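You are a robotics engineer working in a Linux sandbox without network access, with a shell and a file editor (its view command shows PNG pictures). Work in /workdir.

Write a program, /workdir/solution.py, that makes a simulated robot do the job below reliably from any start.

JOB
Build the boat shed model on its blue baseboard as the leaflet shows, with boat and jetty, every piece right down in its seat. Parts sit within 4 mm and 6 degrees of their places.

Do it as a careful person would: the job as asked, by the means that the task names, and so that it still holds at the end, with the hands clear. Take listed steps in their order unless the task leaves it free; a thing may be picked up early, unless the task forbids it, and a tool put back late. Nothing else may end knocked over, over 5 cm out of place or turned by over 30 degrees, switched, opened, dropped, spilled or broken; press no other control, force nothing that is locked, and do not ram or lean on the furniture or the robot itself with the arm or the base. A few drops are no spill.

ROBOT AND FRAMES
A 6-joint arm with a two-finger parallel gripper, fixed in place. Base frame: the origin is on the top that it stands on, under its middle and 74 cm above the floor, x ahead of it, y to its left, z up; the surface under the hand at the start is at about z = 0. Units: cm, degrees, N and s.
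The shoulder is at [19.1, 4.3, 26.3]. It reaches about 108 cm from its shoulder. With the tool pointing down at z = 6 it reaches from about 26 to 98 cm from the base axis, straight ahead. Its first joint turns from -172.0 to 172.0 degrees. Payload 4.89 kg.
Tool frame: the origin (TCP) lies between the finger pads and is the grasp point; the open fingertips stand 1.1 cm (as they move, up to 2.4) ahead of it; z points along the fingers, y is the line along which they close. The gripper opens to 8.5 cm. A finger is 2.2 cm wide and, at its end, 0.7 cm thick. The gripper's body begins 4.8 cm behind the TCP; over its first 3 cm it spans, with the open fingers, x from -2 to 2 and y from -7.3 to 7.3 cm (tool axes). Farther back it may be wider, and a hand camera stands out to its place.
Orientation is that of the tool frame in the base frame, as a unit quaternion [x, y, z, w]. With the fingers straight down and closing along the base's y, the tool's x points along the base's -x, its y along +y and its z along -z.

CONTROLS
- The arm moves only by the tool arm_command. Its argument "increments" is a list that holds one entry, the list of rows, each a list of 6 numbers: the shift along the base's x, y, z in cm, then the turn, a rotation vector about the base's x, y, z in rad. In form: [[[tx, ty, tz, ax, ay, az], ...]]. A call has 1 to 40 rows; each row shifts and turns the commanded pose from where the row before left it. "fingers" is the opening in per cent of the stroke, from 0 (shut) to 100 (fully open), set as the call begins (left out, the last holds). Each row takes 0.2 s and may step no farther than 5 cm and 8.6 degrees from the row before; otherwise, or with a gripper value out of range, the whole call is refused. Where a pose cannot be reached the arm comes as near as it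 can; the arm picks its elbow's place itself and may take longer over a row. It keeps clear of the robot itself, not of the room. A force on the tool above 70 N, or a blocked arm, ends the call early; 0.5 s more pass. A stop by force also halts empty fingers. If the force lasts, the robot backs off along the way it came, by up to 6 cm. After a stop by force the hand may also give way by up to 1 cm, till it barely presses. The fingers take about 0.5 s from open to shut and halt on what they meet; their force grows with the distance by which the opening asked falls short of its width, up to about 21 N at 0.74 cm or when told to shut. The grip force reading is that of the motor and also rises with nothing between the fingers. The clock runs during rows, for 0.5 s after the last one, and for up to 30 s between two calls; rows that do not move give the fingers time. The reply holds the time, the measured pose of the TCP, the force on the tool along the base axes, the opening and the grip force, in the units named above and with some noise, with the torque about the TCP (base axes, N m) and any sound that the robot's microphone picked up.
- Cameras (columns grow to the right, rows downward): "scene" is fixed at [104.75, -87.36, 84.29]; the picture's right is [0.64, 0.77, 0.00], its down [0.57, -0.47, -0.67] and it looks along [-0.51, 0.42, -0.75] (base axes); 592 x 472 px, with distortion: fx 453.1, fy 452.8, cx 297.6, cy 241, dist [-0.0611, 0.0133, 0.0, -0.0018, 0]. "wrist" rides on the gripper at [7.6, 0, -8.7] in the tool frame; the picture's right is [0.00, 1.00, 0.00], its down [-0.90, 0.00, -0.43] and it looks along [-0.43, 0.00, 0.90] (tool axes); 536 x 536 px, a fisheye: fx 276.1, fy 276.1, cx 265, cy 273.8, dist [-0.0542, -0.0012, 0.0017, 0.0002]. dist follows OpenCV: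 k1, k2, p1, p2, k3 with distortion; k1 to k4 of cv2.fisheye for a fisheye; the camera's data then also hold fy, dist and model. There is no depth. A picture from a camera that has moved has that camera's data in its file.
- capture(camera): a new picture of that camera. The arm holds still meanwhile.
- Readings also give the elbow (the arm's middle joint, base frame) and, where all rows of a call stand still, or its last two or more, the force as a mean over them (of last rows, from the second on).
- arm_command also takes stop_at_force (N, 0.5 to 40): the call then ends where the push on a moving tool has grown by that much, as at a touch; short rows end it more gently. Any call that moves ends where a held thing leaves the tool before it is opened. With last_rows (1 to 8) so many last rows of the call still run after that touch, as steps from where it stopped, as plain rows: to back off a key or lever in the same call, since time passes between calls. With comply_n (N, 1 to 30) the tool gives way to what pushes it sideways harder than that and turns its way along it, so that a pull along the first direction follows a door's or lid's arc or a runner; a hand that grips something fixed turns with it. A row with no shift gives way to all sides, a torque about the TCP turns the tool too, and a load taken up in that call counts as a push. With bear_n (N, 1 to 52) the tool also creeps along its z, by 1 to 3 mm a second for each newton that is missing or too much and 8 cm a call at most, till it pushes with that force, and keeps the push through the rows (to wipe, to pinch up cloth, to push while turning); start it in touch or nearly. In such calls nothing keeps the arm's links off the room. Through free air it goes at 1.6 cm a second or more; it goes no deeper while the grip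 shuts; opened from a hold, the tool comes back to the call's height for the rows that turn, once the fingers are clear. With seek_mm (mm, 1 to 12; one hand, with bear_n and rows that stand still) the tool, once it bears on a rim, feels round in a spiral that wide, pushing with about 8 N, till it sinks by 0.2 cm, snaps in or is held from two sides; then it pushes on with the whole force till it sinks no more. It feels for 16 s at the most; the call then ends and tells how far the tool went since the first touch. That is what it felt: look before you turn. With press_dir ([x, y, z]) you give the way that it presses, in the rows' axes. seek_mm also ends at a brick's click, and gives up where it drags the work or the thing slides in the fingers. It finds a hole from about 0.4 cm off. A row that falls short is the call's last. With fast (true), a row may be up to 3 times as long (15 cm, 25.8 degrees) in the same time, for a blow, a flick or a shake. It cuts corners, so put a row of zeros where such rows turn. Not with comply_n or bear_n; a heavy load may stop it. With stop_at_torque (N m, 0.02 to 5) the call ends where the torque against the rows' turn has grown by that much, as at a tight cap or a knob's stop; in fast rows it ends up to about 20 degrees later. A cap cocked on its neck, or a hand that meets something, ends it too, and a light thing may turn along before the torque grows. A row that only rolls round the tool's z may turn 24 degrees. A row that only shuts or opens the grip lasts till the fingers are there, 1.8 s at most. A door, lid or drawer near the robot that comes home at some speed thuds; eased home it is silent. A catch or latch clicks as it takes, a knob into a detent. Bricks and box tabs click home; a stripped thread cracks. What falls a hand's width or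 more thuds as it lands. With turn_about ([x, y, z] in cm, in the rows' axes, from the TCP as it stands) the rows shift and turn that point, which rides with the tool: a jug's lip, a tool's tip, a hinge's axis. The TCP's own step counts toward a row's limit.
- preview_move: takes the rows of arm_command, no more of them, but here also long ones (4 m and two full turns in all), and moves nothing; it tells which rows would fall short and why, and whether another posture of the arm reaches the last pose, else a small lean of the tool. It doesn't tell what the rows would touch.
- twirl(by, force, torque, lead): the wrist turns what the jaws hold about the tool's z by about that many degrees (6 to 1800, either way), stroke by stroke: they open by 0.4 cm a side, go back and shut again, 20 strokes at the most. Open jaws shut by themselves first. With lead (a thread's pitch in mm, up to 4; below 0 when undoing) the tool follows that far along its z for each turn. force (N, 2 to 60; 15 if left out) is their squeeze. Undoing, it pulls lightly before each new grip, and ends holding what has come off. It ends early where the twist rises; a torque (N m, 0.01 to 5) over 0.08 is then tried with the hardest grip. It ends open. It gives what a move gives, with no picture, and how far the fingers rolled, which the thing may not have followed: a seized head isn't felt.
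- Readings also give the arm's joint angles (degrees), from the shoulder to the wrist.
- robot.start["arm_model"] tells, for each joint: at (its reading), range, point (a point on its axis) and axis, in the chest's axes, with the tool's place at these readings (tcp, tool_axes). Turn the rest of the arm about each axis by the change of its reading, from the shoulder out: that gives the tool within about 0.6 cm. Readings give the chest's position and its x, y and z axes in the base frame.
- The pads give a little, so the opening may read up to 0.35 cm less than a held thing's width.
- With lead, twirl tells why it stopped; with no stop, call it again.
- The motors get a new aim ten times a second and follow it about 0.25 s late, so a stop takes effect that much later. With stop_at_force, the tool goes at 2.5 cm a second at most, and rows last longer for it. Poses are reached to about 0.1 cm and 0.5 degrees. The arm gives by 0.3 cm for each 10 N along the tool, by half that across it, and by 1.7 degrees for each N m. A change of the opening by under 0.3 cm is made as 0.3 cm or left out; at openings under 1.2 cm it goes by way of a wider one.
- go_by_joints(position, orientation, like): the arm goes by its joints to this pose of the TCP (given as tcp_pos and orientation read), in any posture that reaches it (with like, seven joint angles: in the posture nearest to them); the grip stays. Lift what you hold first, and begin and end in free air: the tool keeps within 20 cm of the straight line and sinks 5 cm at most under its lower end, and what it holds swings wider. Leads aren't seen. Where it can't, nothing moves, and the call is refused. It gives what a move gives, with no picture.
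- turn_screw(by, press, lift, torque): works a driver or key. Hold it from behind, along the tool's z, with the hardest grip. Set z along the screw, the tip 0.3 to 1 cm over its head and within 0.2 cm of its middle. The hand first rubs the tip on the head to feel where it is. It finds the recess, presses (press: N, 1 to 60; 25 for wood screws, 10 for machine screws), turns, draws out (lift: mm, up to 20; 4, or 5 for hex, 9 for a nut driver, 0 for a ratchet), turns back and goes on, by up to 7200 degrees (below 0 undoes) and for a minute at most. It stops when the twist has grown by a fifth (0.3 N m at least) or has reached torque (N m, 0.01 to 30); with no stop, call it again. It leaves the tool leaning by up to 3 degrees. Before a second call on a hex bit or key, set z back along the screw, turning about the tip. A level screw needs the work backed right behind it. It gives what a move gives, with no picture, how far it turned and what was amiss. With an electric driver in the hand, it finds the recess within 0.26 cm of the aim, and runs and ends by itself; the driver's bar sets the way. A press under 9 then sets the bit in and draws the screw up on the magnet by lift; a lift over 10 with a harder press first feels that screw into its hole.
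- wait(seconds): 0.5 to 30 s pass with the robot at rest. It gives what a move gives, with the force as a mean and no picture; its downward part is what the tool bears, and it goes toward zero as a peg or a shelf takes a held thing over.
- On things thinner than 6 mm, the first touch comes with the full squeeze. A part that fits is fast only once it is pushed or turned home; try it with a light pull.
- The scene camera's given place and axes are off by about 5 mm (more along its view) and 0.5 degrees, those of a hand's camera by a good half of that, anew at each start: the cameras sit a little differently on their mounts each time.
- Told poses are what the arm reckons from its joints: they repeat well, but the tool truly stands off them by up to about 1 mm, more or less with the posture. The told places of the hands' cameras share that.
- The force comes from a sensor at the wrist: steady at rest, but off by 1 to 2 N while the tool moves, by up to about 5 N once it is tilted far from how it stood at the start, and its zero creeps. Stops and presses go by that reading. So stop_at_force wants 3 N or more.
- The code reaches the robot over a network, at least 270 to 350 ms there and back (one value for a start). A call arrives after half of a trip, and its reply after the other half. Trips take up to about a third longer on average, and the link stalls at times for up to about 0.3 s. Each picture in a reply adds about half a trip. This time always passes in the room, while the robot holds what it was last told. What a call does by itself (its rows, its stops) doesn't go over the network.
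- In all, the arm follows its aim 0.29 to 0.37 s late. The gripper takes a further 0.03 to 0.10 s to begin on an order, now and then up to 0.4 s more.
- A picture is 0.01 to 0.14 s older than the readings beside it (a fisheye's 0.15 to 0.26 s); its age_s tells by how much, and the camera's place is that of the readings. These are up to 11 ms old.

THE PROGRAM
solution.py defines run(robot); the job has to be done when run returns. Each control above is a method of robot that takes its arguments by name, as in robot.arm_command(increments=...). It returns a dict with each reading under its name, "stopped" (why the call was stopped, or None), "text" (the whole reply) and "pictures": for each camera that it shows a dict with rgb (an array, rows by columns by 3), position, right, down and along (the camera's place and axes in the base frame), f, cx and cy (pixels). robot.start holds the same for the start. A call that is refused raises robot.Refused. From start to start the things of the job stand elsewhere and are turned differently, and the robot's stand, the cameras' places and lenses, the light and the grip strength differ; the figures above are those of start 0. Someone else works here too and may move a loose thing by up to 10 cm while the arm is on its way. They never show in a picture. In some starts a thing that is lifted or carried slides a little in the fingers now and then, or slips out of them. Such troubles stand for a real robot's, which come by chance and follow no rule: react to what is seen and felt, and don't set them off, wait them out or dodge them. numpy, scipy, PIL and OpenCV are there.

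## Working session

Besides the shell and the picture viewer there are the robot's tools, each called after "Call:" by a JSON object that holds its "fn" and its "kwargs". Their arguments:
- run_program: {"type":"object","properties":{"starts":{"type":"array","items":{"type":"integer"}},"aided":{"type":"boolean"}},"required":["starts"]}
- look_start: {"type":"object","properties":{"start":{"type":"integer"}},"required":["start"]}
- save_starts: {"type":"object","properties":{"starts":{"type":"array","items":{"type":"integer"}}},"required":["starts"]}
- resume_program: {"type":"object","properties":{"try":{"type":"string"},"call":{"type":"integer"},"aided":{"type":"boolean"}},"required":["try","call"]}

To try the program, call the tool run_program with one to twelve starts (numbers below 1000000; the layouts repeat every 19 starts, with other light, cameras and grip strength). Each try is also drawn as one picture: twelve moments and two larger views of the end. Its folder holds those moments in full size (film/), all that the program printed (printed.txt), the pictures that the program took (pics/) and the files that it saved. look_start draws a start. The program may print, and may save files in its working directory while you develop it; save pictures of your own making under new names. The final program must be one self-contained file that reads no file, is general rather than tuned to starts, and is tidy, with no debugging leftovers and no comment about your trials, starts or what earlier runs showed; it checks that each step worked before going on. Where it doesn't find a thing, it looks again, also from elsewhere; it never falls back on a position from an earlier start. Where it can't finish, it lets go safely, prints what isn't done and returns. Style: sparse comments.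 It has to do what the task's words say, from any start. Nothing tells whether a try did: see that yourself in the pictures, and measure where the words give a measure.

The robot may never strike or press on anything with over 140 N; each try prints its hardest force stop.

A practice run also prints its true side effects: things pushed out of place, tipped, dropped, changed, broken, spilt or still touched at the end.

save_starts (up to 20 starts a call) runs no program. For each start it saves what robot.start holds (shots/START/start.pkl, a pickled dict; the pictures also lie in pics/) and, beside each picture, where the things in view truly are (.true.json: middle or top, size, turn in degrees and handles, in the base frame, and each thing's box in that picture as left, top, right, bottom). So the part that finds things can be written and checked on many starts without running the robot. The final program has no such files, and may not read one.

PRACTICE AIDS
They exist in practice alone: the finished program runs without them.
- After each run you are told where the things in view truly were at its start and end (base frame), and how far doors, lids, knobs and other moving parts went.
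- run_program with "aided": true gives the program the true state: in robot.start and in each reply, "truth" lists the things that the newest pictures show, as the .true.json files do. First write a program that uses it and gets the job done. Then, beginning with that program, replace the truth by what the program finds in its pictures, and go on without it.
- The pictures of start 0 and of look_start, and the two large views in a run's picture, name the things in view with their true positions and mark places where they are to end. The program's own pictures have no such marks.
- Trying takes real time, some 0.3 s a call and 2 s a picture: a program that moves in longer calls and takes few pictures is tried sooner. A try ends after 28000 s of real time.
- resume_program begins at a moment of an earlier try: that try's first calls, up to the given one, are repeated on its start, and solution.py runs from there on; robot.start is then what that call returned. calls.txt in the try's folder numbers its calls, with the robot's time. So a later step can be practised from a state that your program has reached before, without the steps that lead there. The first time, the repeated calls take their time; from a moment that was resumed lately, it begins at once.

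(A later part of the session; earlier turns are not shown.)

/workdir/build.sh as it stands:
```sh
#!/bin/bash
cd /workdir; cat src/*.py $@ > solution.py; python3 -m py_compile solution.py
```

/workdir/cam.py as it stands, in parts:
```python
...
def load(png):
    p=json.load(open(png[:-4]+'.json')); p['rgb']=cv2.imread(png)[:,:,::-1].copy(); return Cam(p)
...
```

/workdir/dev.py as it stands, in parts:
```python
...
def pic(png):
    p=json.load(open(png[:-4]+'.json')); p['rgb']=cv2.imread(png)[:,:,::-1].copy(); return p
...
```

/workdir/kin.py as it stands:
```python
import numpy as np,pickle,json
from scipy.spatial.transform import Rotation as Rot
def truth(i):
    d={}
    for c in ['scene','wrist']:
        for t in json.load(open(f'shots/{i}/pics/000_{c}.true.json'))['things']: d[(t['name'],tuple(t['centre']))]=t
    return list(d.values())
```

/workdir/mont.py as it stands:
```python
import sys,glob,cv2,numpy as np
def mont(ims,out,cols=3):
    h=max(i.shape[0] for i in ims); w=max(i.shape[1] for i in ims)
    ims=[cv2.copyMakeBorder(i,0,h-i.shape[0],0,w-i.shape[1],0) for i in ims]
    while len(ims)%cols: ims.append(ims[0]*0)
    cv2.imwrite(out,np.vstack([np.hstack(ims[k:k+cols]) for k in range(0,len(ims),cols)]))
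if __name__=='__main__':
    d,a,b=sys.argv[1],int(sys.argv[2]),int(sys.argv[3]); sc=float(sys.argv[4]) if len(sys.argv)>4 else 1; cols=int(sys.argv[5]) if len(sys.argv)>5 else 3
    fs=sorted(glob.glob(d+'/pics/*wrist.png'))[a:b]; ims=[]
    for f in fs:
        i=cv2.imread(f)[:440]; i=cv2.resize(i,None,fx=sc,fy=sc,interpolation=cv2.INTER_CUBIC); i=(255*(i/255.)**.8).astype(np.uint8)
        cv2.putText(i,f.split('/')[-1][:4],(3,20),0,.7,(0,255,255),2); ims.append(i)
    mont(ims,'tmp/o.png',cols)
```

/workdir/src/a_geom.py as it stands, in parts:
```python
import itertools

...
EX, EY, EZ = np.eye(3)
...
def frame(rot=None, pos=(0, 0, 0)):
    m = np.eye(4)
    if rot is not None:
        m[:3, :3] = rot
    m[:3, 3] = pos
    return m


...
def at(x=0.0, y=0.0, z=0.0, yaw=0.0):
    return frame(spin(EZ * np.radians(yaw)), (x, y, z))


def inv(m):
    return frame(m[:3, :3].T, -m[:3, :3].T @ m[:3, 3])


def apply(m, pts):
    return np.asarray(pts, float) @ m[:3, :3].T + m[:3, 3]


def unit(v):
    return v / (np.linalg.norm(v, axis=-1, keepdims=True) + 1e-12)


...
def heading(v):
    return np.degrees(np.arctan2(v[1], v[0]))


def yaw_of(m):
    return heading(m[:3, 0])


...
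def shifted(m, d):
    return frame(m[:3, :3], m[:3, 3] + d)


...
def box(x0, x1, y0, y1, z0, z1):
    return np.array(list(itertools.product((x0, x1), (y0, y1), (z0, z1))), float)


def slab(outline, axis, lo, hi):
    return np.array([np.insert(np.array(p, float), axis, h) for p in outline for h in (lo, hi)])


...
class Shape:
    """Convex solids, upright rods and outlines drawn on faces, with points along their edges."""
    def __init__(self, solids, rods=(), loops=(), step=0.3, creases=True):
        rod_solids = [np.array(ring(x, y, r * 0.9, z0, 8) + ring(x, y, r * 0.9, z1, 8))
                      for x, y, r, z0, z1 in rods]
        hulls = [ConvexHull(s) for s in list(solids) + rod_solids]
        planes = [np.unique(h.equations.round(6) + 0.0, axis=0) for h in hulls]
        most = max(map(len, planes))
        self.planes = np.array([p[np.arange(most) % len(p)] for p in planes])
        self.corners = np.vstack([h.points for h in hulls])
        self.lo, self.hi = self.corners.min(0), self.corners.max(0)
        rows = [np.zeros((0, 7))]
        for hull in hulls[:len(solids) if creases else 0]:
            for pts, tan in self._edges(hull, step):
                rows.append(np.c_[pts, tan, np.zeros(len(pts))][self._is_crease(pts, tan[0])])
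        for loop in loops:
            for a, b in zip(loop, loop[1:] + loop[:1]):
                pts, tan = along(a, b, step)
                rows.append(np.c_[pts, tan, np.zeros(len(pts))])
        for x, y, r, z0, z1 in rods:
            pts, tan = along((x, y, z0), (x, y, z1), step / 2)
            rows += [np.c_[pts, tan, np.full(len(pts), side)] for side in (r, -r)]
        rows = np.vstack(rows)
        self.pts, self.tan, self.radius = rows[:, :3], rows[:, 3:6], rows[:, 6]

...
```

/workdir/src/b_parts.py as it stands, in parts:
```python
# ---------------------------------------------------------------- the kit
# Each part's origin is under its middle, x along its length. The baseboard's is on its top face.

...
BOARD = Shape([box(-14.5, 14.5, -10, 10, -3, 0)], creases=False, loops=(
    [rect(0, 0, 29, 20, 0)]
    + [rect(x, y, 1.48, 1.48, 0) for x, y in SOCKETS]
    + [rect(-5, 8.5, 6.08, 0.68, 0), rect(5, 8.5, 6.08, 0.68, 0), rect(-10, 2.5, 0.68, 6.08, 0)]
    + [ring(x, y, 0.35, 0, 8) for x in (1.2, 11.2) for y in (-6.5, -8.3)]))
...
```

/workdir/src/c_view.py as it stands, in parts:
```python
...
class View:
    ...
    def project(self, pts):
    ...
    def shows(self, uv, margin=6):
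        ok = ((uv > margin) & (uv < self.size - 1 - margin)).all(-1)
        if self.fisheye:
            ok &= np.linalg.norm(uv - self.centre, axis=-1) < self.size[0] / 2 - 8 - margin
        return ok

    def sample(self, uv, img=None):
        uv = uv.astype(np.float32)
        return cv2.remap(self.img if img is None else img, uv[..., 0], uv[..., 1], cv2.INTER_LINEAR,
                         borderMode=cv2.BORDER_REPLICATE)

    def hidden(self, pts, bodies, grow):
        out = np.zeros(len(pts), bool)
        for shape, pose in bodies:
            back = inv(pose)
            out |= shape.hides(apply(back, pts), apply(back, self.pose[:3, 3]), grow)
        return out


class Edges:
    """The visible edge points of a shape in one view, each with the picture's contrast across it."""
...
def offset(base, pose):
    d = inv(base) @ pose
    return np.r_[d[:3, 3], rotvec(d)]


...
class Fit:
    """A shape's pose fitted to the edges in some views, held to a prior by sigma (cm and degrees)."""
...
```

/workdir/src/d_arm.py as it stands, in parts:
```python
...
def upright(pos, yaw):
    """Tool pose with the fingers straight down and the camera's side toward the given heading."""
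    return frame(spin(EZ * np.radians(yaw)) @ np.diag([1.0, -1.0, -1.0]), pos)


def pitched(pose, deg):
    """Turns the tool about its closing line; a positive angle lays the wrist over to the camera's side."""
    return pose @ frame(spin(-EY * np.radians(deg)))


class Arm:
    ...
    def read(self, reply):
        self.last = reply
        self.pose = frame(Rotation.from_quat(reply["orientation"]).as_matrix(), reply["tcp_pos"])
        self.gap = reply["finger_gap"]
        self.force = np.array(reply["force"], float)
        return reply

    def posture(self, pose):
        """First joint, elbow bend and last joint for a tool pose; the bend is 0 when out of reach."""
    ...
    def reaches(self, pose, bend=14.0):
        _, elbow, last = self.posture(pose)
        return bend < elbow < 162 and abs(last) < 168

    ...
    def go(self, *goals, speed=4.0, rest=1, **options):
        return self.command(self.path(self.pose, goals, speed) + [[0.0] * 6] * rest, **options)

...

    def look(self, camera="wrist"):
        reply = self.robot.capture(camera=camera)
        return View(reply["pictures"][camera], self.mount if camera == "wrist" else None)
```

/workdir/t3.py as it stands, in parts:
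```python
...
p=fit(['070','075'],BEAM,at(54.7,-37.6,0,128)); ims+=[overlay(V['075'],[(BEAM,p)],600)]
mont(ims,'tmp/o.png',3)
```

View /workdir/tmp/o1.png

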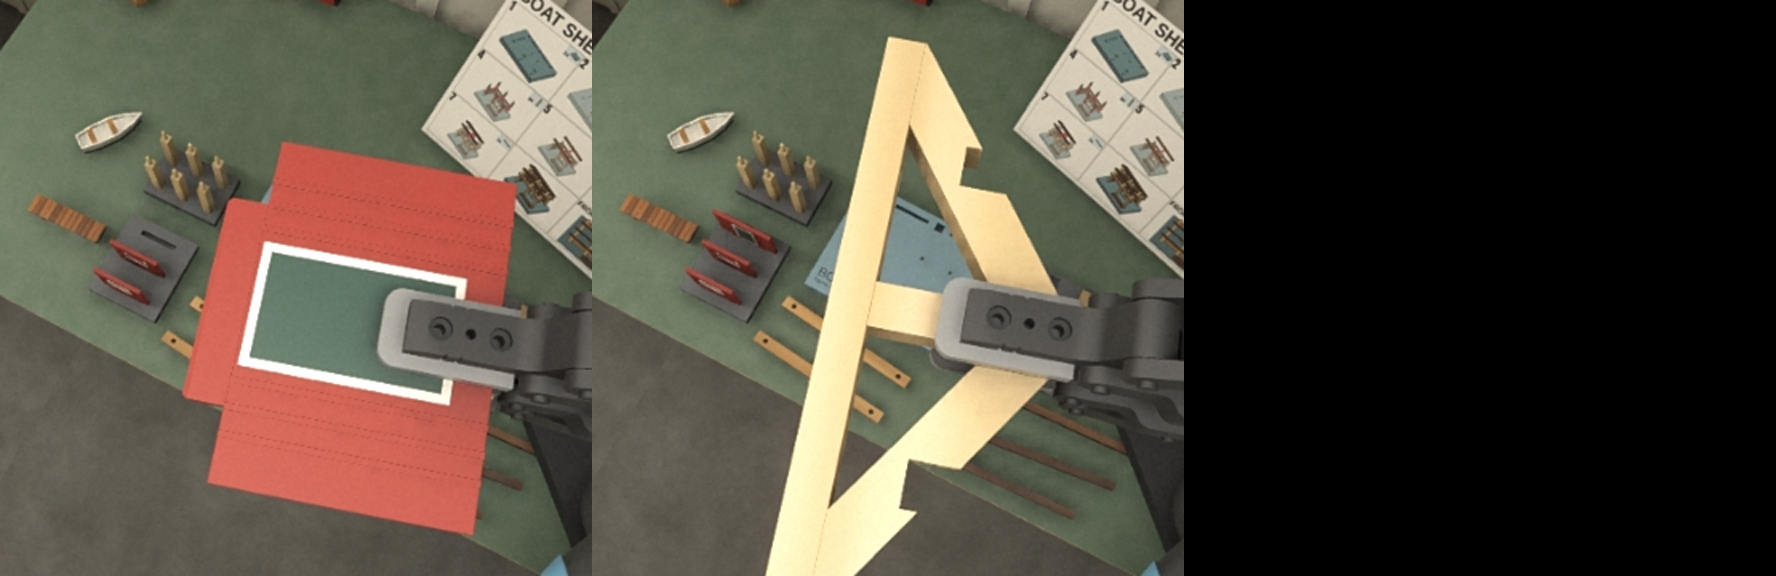

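```bash
cd /workdir; python3 - <<'E'
from dev import *
ims=[]
for k in ['124','131','139','145','147','172','175','201','203']:
    i=cv2.imread(f'runs/005_start10/pics/{k}_wrist.png')[130:470,98:438]; i=cv2.resize(i,None,fx=1.6,fy=1.6,interpolation=cv2.INTER_CUBIC); i=(255*(i/255.)**.75).astype(np.uint8); cv2.putText(i,k,(3,20),0,.7,(0,255,255),2); ims.append(i)
mont(ims,'tmp/o.png',3)
E
```

```text
(no output)
```

View /workdir/tmp/o.png

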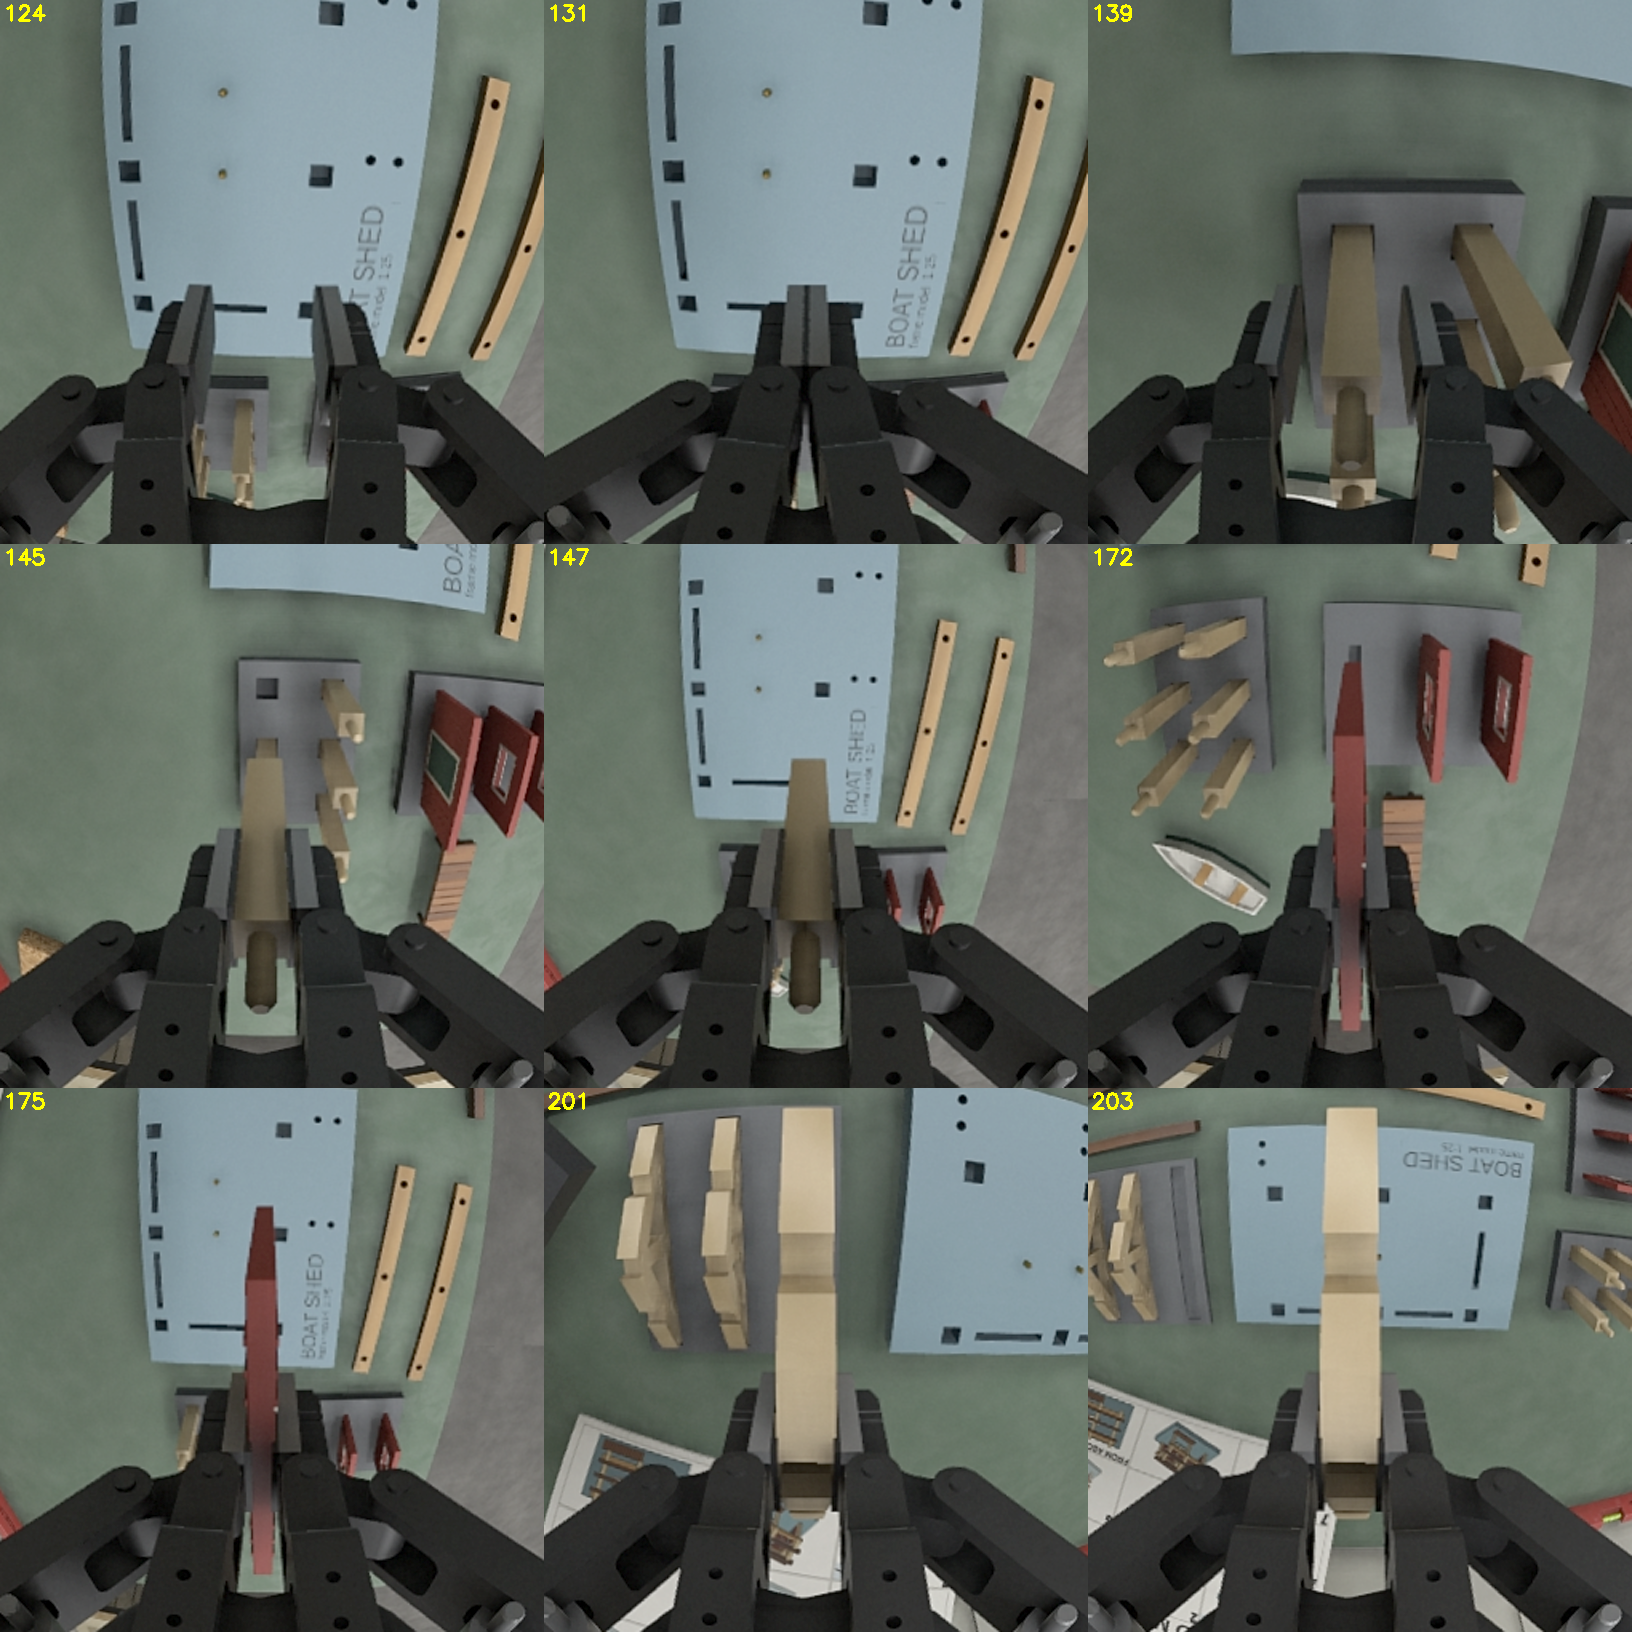

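```bash
cd /workdir; cat > t4.py <<'E'
from dev import *
from kin import truth
def feat(c):
    l=np.log(c+4); return np.stack([l[...,0]-l[...,1],l[...,2]-l[...,1],l[...,1]],-1)
for cam in ('scene','wrist'):
  for i in range(0,19,2):
    s=pickle.load(open(f'shots/{i}/start.pkl','rb')); v=View(s['pictures'][cam]); F=feat(cv2.GaussianBlur(v.img,(0,0),.7))
    g=(F[...,0]<-.06)&(F[...,1]<-.1)&(F[...,2]>3.8); tab=np.median(F[g],0)
    out={}
    for t in truth(i):
        n=t['name'].split()[-1]; m=at(*t['centre'][:2],0,t['yaw'])
        pts={'baseboard':[(x,y,3) for x in (-6,-3,3,7) for y in (-1,5)],'beam':[(x,0,1.2) for x in (-7,-4,4,7)],'jetty':[(x,0,3.8) for x in range(-5,6)],'post':[(0,0,z) for z in (3,5,7,9)],'truss':[(0,y,4.7) for y in (-2,2)],'wall':[(x,0,z) for x in (-3,3) for z in (3,6,8)],'boat':[(x,0,1.5) for x in (2,3,-1)]}[n]
        uv=v.project(apply(m,pts)); ok=v.shows(uv)
        if ok.any(): out.setdefault(n,[]).extend(v.sample(uv[None],F)[0][ok]-tab)
    print(cam[0],i,tab.round(2),' '.join('%s %s'%(k[:4],np.median(o,0).round(2)) for k,o in sorted(out.items())).replace('  ',' ').replace('0.','.'))
E
python3 t4.py
cat >> src/b_parts.py <<'E'


# ---------------------------------------------------------------- the hand

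def tip_ahead(gap):
    return np.sqrt(5.7 ** 2 - (gap / 2 - 0.6) ** 2) - 3.3


def hand_solids(gap):
    g, tip = gap / 2, tip_ahead(gap)
    solids = [box(-2, 2, -4.2, 4.2, -12, -4.8)]
    for s in (-1, 1):
        links = [(g + 0.1, tip - 3.5), (g + 2.9, tip - 3.5), (max(g + 3.2, 5.9), tip - 7.2), (4, -9), (0.6, -9), (0.6, -6)]
        solids += [box(-1.1, 1.1, s * (g + 0.02), s * (g + 0.7), tip - 3.8, tip),
                   box(-0.8, 0.8, s * (g + 0.7), s * (g + 1.45), tip - 3.8, tip - 0.65),
                   slab([(s * y, z) for y, z in links], 0, -1.9, 1.9)]
    return solids
E
cat > t5.py <<'E'
from dev import *
mount=np.load('tmp/mount3.npy')
CAM=frame(np.array([[0,1,0],[-.902,0,-.431],[-.431,0,.902]]).T,(7.6,0,-8.7))
ims=[]
for f,gap in [('003_start10/pics/010',8.5),('005_start10/pics/121',4),('005_start10/pics/147',1.41)]:
    v=View(pic(f'runs/{f}_wrist.png'),mount); tool=v.told@inv(CAM)
    sh=Shape(hand_solids(gap),step=.15); e=Edges(v,sh,tool)
    im=cv2.resize((255*(v.img[:,:,::-1]/255)**.6).astype(np.uint8),None,fx=2,fy=2)
    for u in e.uv: cv2.circle(im,tuple((u*2+.5).astype(int)),1,(0,255,0),-1)
    ims.append(im[560:])
mont(ims,'tmp/o.png',1)
E
python3 t5.py
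```

```text
s 0 [-0.13 -0.2   4.61] base [-.04 .22 .39] beam [ .37 -.25 .36] boat [.16 .1 .67] jett [ .52 -.23 .01] post [ .29 -.15 .22] trus [ .27 -.11 .31] wall [ .74 .08 -.31]
s 2 [-0.14 -0.19  4.7 ] base [-.04 .22 .25] beam [ .23 -.11 .03] boat [.15 .1 .6 ] jett [ .47 -.14 -.03] post [ .21 -.04 -.04] trus [ .27 -.11 .21] wall [ .22 .16 -.65]
s 4 [-0.06 -0.28  4.76] base [-.03 .23 .3 ] beam [ .36 -.19 .38] boat [.16 .12 .64] jett [ .48 -.14 -.03] post [ .27 -.09 .23] trus [-.17 .33 .55] wall [ .79 .1 -.42]
s 6 [-0.06 -0.26  4.3 ] base [-.02 .24 .53] beam [ .38 -.19 .53] boat [.18 .12 .84] jett [ .53 -.17 .14] post [ .3 -.11 .37] trus [ .3 -.12 .37] wall [ .89 .05 -.55]
s 8 [-0.12 -0.2   4.62] base [-.04 .22 .39] beam [ .3 -.15 .22] boat [.16 .1 .51] jett [ .48 -.14 -.06] post [ .25 -.07 .21] trus [ .28 -.14 .03] wall [ .38 .12 -.59]
s 10 [-0.11 -0.22  4.68] base [-.04 .23 .38] beam [ .11 -.03 -.12] boat [.16 .1 .56] jett [ .42 -.15 -.05] post [ .15 -.01 -.18] trus [ .25 -.08 .3 ] wall [ .19 .17 -.27]
s 12 [-0.08 -0.24  4.62] base [-.04 .23 .36] beam [ .37 -.24 .29] boat [.16 .11 .68] jett [ .52 -.23 -.09] post [ .26 -.08 .1 ] trus [ .27 -.12 .1 ] wall [ .73 .05 -.75]
s 14 [-0.14 -0.15  4.72] base [-.03 .22 .38] beam [ .36 -.21 .34] boat [.16 .1 .69] jett [ .48 -.16 .01] post [ .27 -.14 .06] trus [ .27 -.11 .22] wall [ .7  .1 -.34]
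s 16 [-0.1  -0.2   4.69] base [-.04 .22 .38] beam [ .37 -.22 .34] boat [.16 .11 .67] jett [ .5 -.21 -.04] post [ .27 -.12 .08] trus [ .26 -.1  .38] wall [ .84 .04 -.83]
s 18 [-0.12 -0.2   4.64] base [-.03 .23 .37] beam [ .35 -.22 .34] boat [.16 .09 .46] jett [ .45 -.21 -.14] post [ .24 -.09 .14] trus [ .28 -.14 -.26] wall [ .95 .03 -.79]
w 0 [-0.12 -0.21  4.7 ] base [-.02 .22 .45] beam [ .35 -.18 .43] boat [.15 .06 .17] jett [ .15 .07 -1.19] post [ .24 -.12 -.08] trus [ .27 -.13 .42] wall [ .62 .03 -.96]
w 2 [-0.11 -0.19  4.81] base [-.04 .21 .25] beam [ .35 -.19 .38] boat [.14 .08 .7 ] jett [ .45 -.12 .01] post [ .28 -.18 -.16] trus [ .28 -.15 -. ] wall [ .7  .06 -.51]
w 4 [-0.11 -0.19  4.73] base [-.03 .21 .3 ] beam [ .35 -.18 .4 ] boat [.14 .1 .6 ] jett [ .15 .06 -1.28] post [ .26 -.15 -.15] trus [ .27 -.14 .18] wall [ .16 .08 -1.09]
w 6 [-0.14 -0.17  4.83] base [-.03 .21 .37] beam [ .34 -.17 .39] boat [.16 .09 .6 ] jett [ .2  .  -1.33] post [ .26 -.15 -.15] trus [ .26 -.13 .28] wall [ .52 .07 -.64]
w 8 [-0.11 -0.18  5.03] base [-.03 .21 .4 ] beam [ .25 -.18 .39] jett [ .42 -.05 -.16] post [ .27 -.17 -.18] trus [ .23 -.11 .33] wall [ .66 .05 -.52]
w 10 [-0.15 -0.14  4.48] base [-.03 .22 .5 ] beam [ .37 -.25 .46] jett [ .5 -.21 .06] wall [ .87 .03 -.69]
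w 12 [-0.1 -0.2  4.6] base [-.02 .22 .46] beam [ .24 -.1  .27] boat [ .2  .12 -1.11] jett [ .14 .03 -1.28] post [ .23 -.06 -.35] trus [ .26 -.11 .33] wall [ .82 .  -1.31]
w 14 [-0.13 -0.17  4.73] base [-.02 .21 .44] beam [ .33 -.14 .29] boat [ .19 -.06 -.2 ] jett [ .15 .05 -1.45] post [ .25 -.13 -.25] trus [ .26 -.14 .12] wall [ .15 .07 -1.19]
w 16 [-0.16 -0.17  4.43] base [-.02 .21 .49] beam [ .34 -.15 .34] boat [ .14 .02 -1.22] jett [ .36 -.05 .15] post [ .24 -.14 -.22] trus [ .26 -.1  .16] wall [ .68 .04 -1.27]
w 18 [-0.12 -0.18  4.71] base [-.02 .21 .42] beam [ .33 -.14 .39] boat [ .15 .07 -1.26] jett [ .36 -.08 .05] post [ .26 -.15 -.25] trus [ .28 -.18 -.09] wall [ 1.03 -.07 -1.6 ]
```

View /workdir/tmp/o.png

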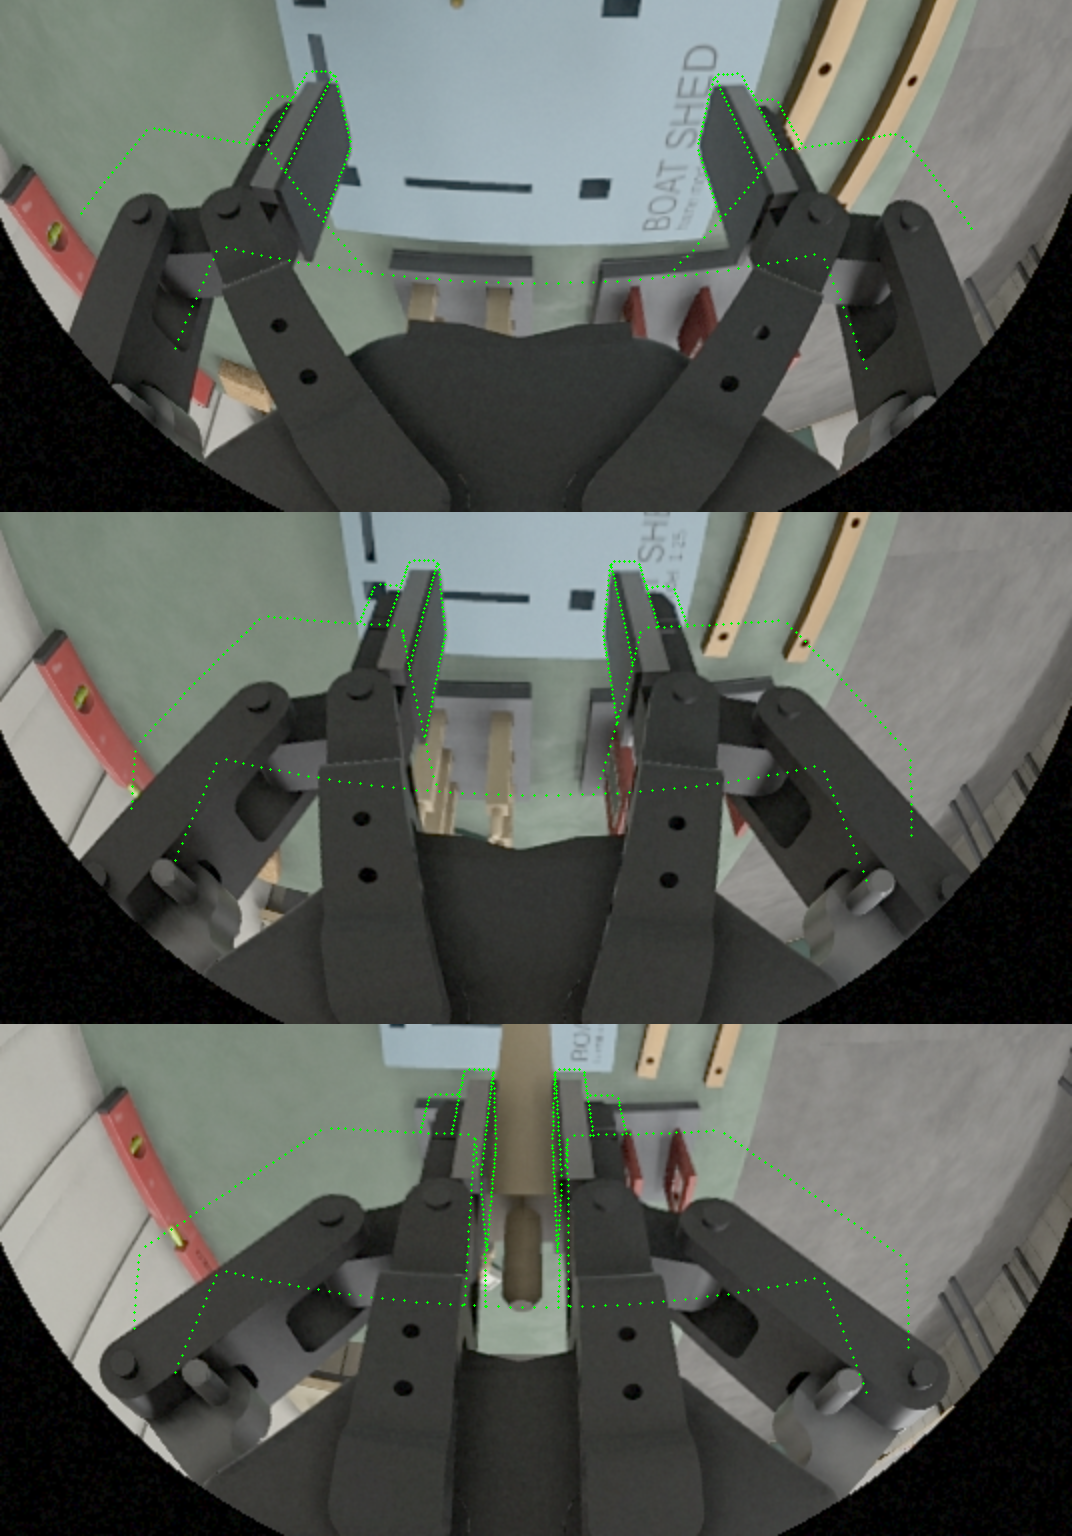

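```bash
cd /workdir; python3 - <<'E'
s=open('src/b_parts.py').read()
a=s.index("def hand_solids")
s=s[:a]+'''def hand_solids(gap):
    g, tip = gap / 2, tip_ahead(gap)
    solids = [box(-1.6, 1.6, -4.2, 4.2, -9, -5.3), box(-3.75, 3.75, -4.2, 4.2, -14, -8)]
    for s in (-1, 1):
        outer = [(g + 0.15, tip - 4.0), (g + 2.9, tip - 4.0), (max(g + 3.2, 5.9), tip - 7.2), (4, -9), (g + 0.15, -6)]
        inner = [(g + 0.1, tip - 5.3), (g + 1.4, tip - 4.9), (2, -9), (0.6, -9), (0.6, -6.5)]
        solids += [box(-1.1, 1.1, s * (g + 0.02), s * (g + 0.7), tip - 4.0, tip),
                   box(-0.8, 0.8, s * (g + 0.7), s * (g + 1.45), tip - 4.0, tip - 0.65),
                   slab([(s * y, z) for y, z in outer], 0, -1.4, 1.4),
                   slab([(s * y, z) for y, z in inner], 0, -1.95, 1.95)]
    return solids


@functools.lru_cache(maxsize=None)
def hand_shape(gap):
    return Shape(hand_solids(gap), creases=False)
'''
open('src/b_parts.py','w').write(s)
s=open('src/a_geom.py').read().replace("import itertools","import functools\nimport itertools"); open('src/a_geom.py','w').write(s)
s=open('src/d_arm.py').read()
a=s.index("    def look(")
s=s[:a]+'''    def view(self, pic):
        view = View(pic, self.mount, [(hand_shape(round(self.gap, 1)), self.pose)])
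        view.tool = self.pose
        return view

    def look(self):
        return self.view(self.robot.capture(camera="wrist")["pictures"]["wrist"])

    def look_scene(self):
        return View(self.robot.capture(camera="scene")["pictures"]["scene"])
'''
open('src/d_arm.py','w').write(s)
s=open('src/c_view.py').read()
s=s.replace('''    def hidden(self, pts''','''    @functools.cached_property
    def tint(self):
        """Log red/green, log blue/green and log brightness, each relative to the green table top."""
        log = np.log(cv2.GaussianBlur(self.img, (0, 0), 0.6) + 4)
        tint = np.dstack([log[..., 0] - log[..., 1], log[..., 2] - log[..., 1], log[..., 1]])
        green = (tint[..., 0] + tint[..., 1] < -0.22) & (tint[..., 0] < 0) & (tint[..., 1] < -0.04) & (tint[..., 2] > 3.7)
        return tint - (np.median(tint[green], 0) if green.sum() > 500 else np.float32([-0.12, -0.19, 4.7]))

    @functools.cached_property
    def clear(self):
        """1 where the picture shows the room, 0 on the hand and outside the lens."""
        uv = np.stack(np.meshgrid(*map(np.arange, self.size)), -1)
        clear = self.shows(uv, 1).astype(np.uint8)
        for shape, pose in self.blockers:
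            for solid in shape.solids:
                rim = np.vstack([np.linspace(a, b, 5) for a, b in itertools.combinations(solid, 2)])
                cv2.fillConvexPoly(clear, cv2.convexHull(self.project(apply(pose, rim)).astype(np.int32)), 0)
        return cv2.erode(clear, np.ones((7, 7), np.uint8)).astype(np.float32)

    def likeness(self, colour):
        lo, hi = np.float32(colour).T
        beyond = np.maximum(np.maximum(lo - self.tint, self.tint - hi), 0) / np.float32([0.03, 0.03, 0.12])
        return np.exp(-0.5 * (beyond ** 2).sum(2))

    def hidden(self, pts''')
s+='''

def spot(views, colour, marks, area, count, period=180, step=0.25, yaw_step=3.0, spacing=2.0):
    """Places (merit, x, y, yaw) in the area where the marks fall on the colour in all views."""
    (x0, y0), (x1, y1) = area
    grid = np.stack(np.meshgrid(np.arange(x0, x1, step), np.arange(y0, y1, step)), -1)
    levels, level_of = np.unique(np.round(marks[:, 2] * 4) / 4, return_inverse=True)
    pad = int(np.linalg.norm(marks[:, :2], axis=1).max() / step) + 2
    layers = [np.dstack([v.likeness(colour) * v.clear, v.clear]) for v in views]
    maps = []
    for z in levels:
        pts = np.dstack([grid, np.full(grid.shape[:2], z)])
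        total = 0
        for view, layer in zip(views, layers):
            uv = view.project(pts)
            weight = view.shows(uv, 1) * (30 / np.linalg.norm(pts - view.pose[:3, 3], axis=2)) ** 2
            total = total + view.sample(uv, layer) * weight[..., None]
        share = (total[..., 0] + 0.004) / (total[..., 1] + 0.008)
        maps.append(np.pad(np.float32(share ** 2), pad))
    maps = np.array(maps)
    near = ndimage.maximum_filter(maps[level_of[0]], int(2 * np.linalg.norm(marks[0, :2]) / step) + 1)
    rows, cols = np.nonzero(near[pad:-pad, pad:-pad] > 0.3)
    if not len(rows):
        return []
    flat = (rows + pad) * maps.shape[2] + cols + pad
    best, best_yaw = np.zeros(len(flat)), np.zeros(len(flat))
    for yaw in np.arange(0, period, yaw_step):
        cells = np.rint(apply(at(yaw=yaw), marks)[:, :2] / step).astype(int)
        hops = (level_of * maps.shape[1] + cells[:, 1]) * maps.shape[2] + cells[:, 0]
        merit = sum(maps.ravel()[flat + hop] for hop in hops) / len(hops)
        best_yaw[merit > best] = yaw
        best = np.maximum(best, merit)
    xy, found = grid[rows, cols], []
    while len(found) < count and best.max() > 0.3:
        top = best.max()
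        tied = np.flatnonzero((best > top - 0.02) & (np.linalg.norm(xy - xy[best.argmax()], axis=1) < spacing))
        k = tied[np.linalg.norm(xy[tied] - xy[tied].mean(0), axis=1).argmin()]
        found.append((float(top), *xy[k], best_yaw[k]))
        local = apply(inv(at(*xy[k], 0, best_yaw[k])), np.c_[xy, np.zeros(len(xy))])
        best[(np.abs(local[:, :2]) < np.abs(marks[:, :2]).max(0) + spacing / 2).all(1)] = 0
        best[tied] = 0
    return found
'''
open('src/c_view.py','w').write(s)
s=open('src/a_geom.py').read().replace("        self.corners = np.vstack([h.points for h in hulls])","        self.solids = [h.points for h in hulls]\n        self.corners = np.vstack(self.solids)"); open('src/a_geom.py','w').write(s)
E
cat > t6.py <<'E'
from dev import *
from kin import truth
import time
BLUE=((-.08,.02),(.16,.28),(0,.75))
marks=np.array([(0,0,3)]+[(x,y,3) for x in (-13.5,-7,7,13.5) for y in (-9.3,-5,0,5,9.3)],float)
for i in range(19):
    s=pickle.load(open(f'shots/{i}/start.pkl','rb')); v=View(s['pictures']['scene']); t=time.time()
    r=spot([v],BLUE,marks,((-100,-100),(110,100)),2,step=.5)
    b=[t for t in truth(i) if 'baseb' in t['name']][0]
    print(i,np.round(r,1).tolist(),b['centre'][:2],b['yaw'],round(time.time()-t,2))
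E
python3 t6.py
```

```text
0 [[0.9, 37.5, -51.5, 129.0], [0.5, 40.0, -38.0, 72.0]] [35.9, -50.8] 128.0 0.07
1 [[0.9, 35.0, -52.0, 135.0], [0.5, 42.5, -44.5, 135.0]] [35.3, -51.2] 137.0 0.06
2 [[0.9, 33.5, -49.0, 141.0], [0.5, 34.5, -36.5, 81.0]] [32.6, -49.3] 140.0 0.05
3 [[0.9, 31.5, -49.0, 132.0], [0.5, 40.5, -60.5, 129.0]] [31.8, -49.3] 133.0 0.06
4 [[0.9, 35.0, -52.0, 132.0], [0.5, 25.5, -40.5, 129.0]] [35.3, -51.2] 131.0 0.06
5 [[0.8, 33.0, -49.5, 135.0], [0.5, 21.0, -56.0, 36.0]] [32.2, -48.2] 132.0 0.06
6 [[0.9, 37.5, -51.0, 132.0], [0.5, 46.0, -45.0, 129.0]] [38.0, -50.8] 131.0 0.06
7 [[0.9, 35.0, -50.0, 141.0], [0.5, 23.5, -41.0, 141.0]] [34.1, -50.4] 140.0 0.06
8 [[0.9, 35.0, -49.0, 132.0], [0.5, 25.5, -38.0, 132.0]] [34.6, -49.6] 130.0 0.06
9 [[0.9, 34.0, -49.0, 144.0], [0.5, 49.5, -53.0, 177.0]] [34.9, -49.8] 143.0 0.06
10 [[0.9, 36.5, -48.0, 135.0], [0.5, 37.5, -34.0, 78.0]] [35.2, -48.4] 133.0 0.06
11 [[0.9, 33.0, -49.0, 138.0], [0.5, 42.0, -43.0, 177.0]] [32.5, -48.9] 139.0 0.06
12 [[0.8, 37.0, -51.5, 123.0], [0.5, 28.5, -57.5, 123.0]] [37.0, -51.2] 124.0 0.06
13 [[0.9, 38.5, -50.5, 132.0], [0.5, 24.0, -44.0, 168.0]] [38.8, -50.7] 132.0 0.06
14 [[0.9, 38.0, -50.5, 135.0], [0.5, 45.5, -43.0, 135.0]] [38.6, -50.5] 135.0 0.06
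15 [[0.9, 32.0, -50.5, 135.0], [0.5, 46.5, -57.0, 168.0]] [32.0, -49.7] 134.0 0.07
16 [[0.9, 35.0, -50.0, 141.0], [0.5, 42.5, -64.0, 108.0]] [34.5, -50.2] 143.0 0.06
17 [[0.8, 35.0, -49.5, 138.0], [0.4, 24.0, -40.0, 138.0]] [34.7, -49.0] 138.0 0.06
18 [[0.9, 34.5, -50.0, 129.0], [0.6, 43.0, -44.0, 126.0]] [35.1, -50.7] 127.0 0.06
```

```bash
cd /workdir; cat > src/e_job.py <<'E'


# ---------------------------------------------------------------- the job

BLUE = ((-0.08, 0.02), (0.16, 0.28), (0.0, 0.75))
BOARD_MARKS = np.array([(0, 0, 3)] + [(x, y, 3) for x in (-13.5, -7, 7, 13.5) for y in (-9.3, -5, 0, 5, 9.3)], float)


class Failed(Exception):
    pass


def around(pos, radius):
    return pos[:2] - radius, pos[:2] + radius


class Builder:
    def __init__(self, robot):
        self.robot = robot
        self.arm = Arm(robot)
        self.board = None

    def outward(self, pos):
        return unit((pos - self.arm.shoulder) * (1, 1, 0))

    def overhead(self, pos, height, turn=0.0):
        """An upright pose over a place, drawn in to the arm's reach; the camera faces out, turned by turn."""
        out = self.outward(pos)
        pose = upright((pos[0], pos[1], height), heading(out) + 180 + turn)
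        for _ in range(60):
            bend = self.arm.posture(pose)[1]
            if 25 < bend < 140:
                break
            pose = shifted(pose, out * (1 if bend > 90 else -1))
        return pose

    def board_in(self, view, area):
        for _, x, y, yaw in spot([view], BLUE, BOARD_MARKS, area, 1, step=0.5):
            fits = [Fit([view], BOARD, at(x, y, 3, yaw + turn), (2, 2, 0.5, 0.6, 0.6, 4), span=(1.6, 1.6, 0.3, 0, 0, 4))
                    for turn in (0, 180)]
            best = max(fits, key=lambda f: f.score)
            if best.score > 0.7 and best.count > 300:
                return at(*best.pose[:2, 3], 3, yaw_of(best.pose))

    def find_board(self):
        arm = self.arm
        arm.go(shifted(arm.pose, EZ * max(0, 36 - arm.pose[2, 3])), gap=8.5)
        first = heading(self.outward(arm.pose[:3, 3]))
        sweep = [arm.shoulder + apply(at(yaw=first + turn), (55, 0, 0)) for turn in (0, 35, 70, -35)]
        for fallback in sweep:
            seen = spot([arm.look_scene()], BLUE, BOARD_MARKS, around(arm.shoulder, 105), 1, step=0.5)
            for place in [np.array([x, y, 0]) for merit, x, y, _ in seen if merit > 0.45] + [fallback]:
                arm.go(self.overhead(place, 36))
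                board = self.board_in(arm.look(), around(arm.pose[:3, 3], 40))
                if board is not None:
                    return board
        raise Failed("the baseboard was not found")

    def calibrate(self):
        arm, views = self.arm, []
        self.board = self.find_board()
        for turn, pitch in ((-125, 0), (-45, -22), (40, 12), (125, -10)):
            pose = pitched(self.overhead(self.board[:3, 3], 18, turn), pitch)
            arm.go(pose, rest=2)
            views.append(arm.look())
        self.board, rms = calibrate(views, BOARD, self.board, arm.mount)
        print('calib', desc(self.board), rms, offset(np.eye(4), arm.mount))
        return views

    def survey(self):
        arm, middle, views = self.arm, self.board[:3, 3], []
        out = self.outward(middle)
        side = np.cross(EZ, out)
        for ahead, aside, turn in ((-20, 10, 90), (-18, -6, 20), (0, 10, 80), (20, 10, 60), (35, 12, 10), (35, -10, -30)):
            arm.go(self.overhead(middle + ahead * out + aside * side, 27, turn), rest=2)
            views.append(arm.look())
        return views
E
cat > exp/dbg.py <<'E'

np.set_printoptions(precision=3,suppress=True,linewidth=160)
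def desc(m): return 'pos %s yaw %.2f tilt %s'%(np.round(m[:3,3],3),yaw_of(m),np.round(np.degrees(m[:2,2]),2))
E
cat > exp/e2.py <<'E'

import pickle
def run(robot):
    b=Builder(robot); a=b.arm; log=[]
    look=a.look
    def look2():
        v=look(); log.append((a.pose,a.gap)); return v
    a.look=look2
    b.calibrate(); b.survey(); a.look_scene()
    tr={t['name']:t for t in robot.start['truth']}
    for name in ('model rowing boat','model jetty'):
        t=tr[name]; c=np.array(t['centre'])
        if np.hypot(c[0]-6,c[1])>95.2: continue
        for turn,pitch,back in ((-100,0,0),(-50,25,3),(0,25,3),(0,35,0),(50,25,3),(100,0,0),(-20,-15,0)):
            p=pitched(upright((c[0],c[1],c[2]),heading(b.outward(c))+180+turn),pitch); p=p@frame(pos=(0,0,-7))
            while not a.reaches(p): p=shifted(p,-b.outward(c)*.5)
            hi=shifted(p,EZ*8)
            while not a.reaches(hi): hi=shifted(hi,-b.outward(c)*.5)
            if name=='model jetty' or pitch>0: p[2,3]=max(p[2,3],11 if pitch else 9)
            while not a.reaches(p): p=shifted(p,-b.outward(c)*.5)
            a.go(hi,p,rest=2,stop_at_force=None) if 0 else a.go(hi,p,rest=2); a.look(); a.go(hi)
    pickle.dump((log,a.mount,b.board),open('log.pkl','wb'))
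E
./build.sh exp/dbg.py exp/e2.py
```

```text
(no output)
```

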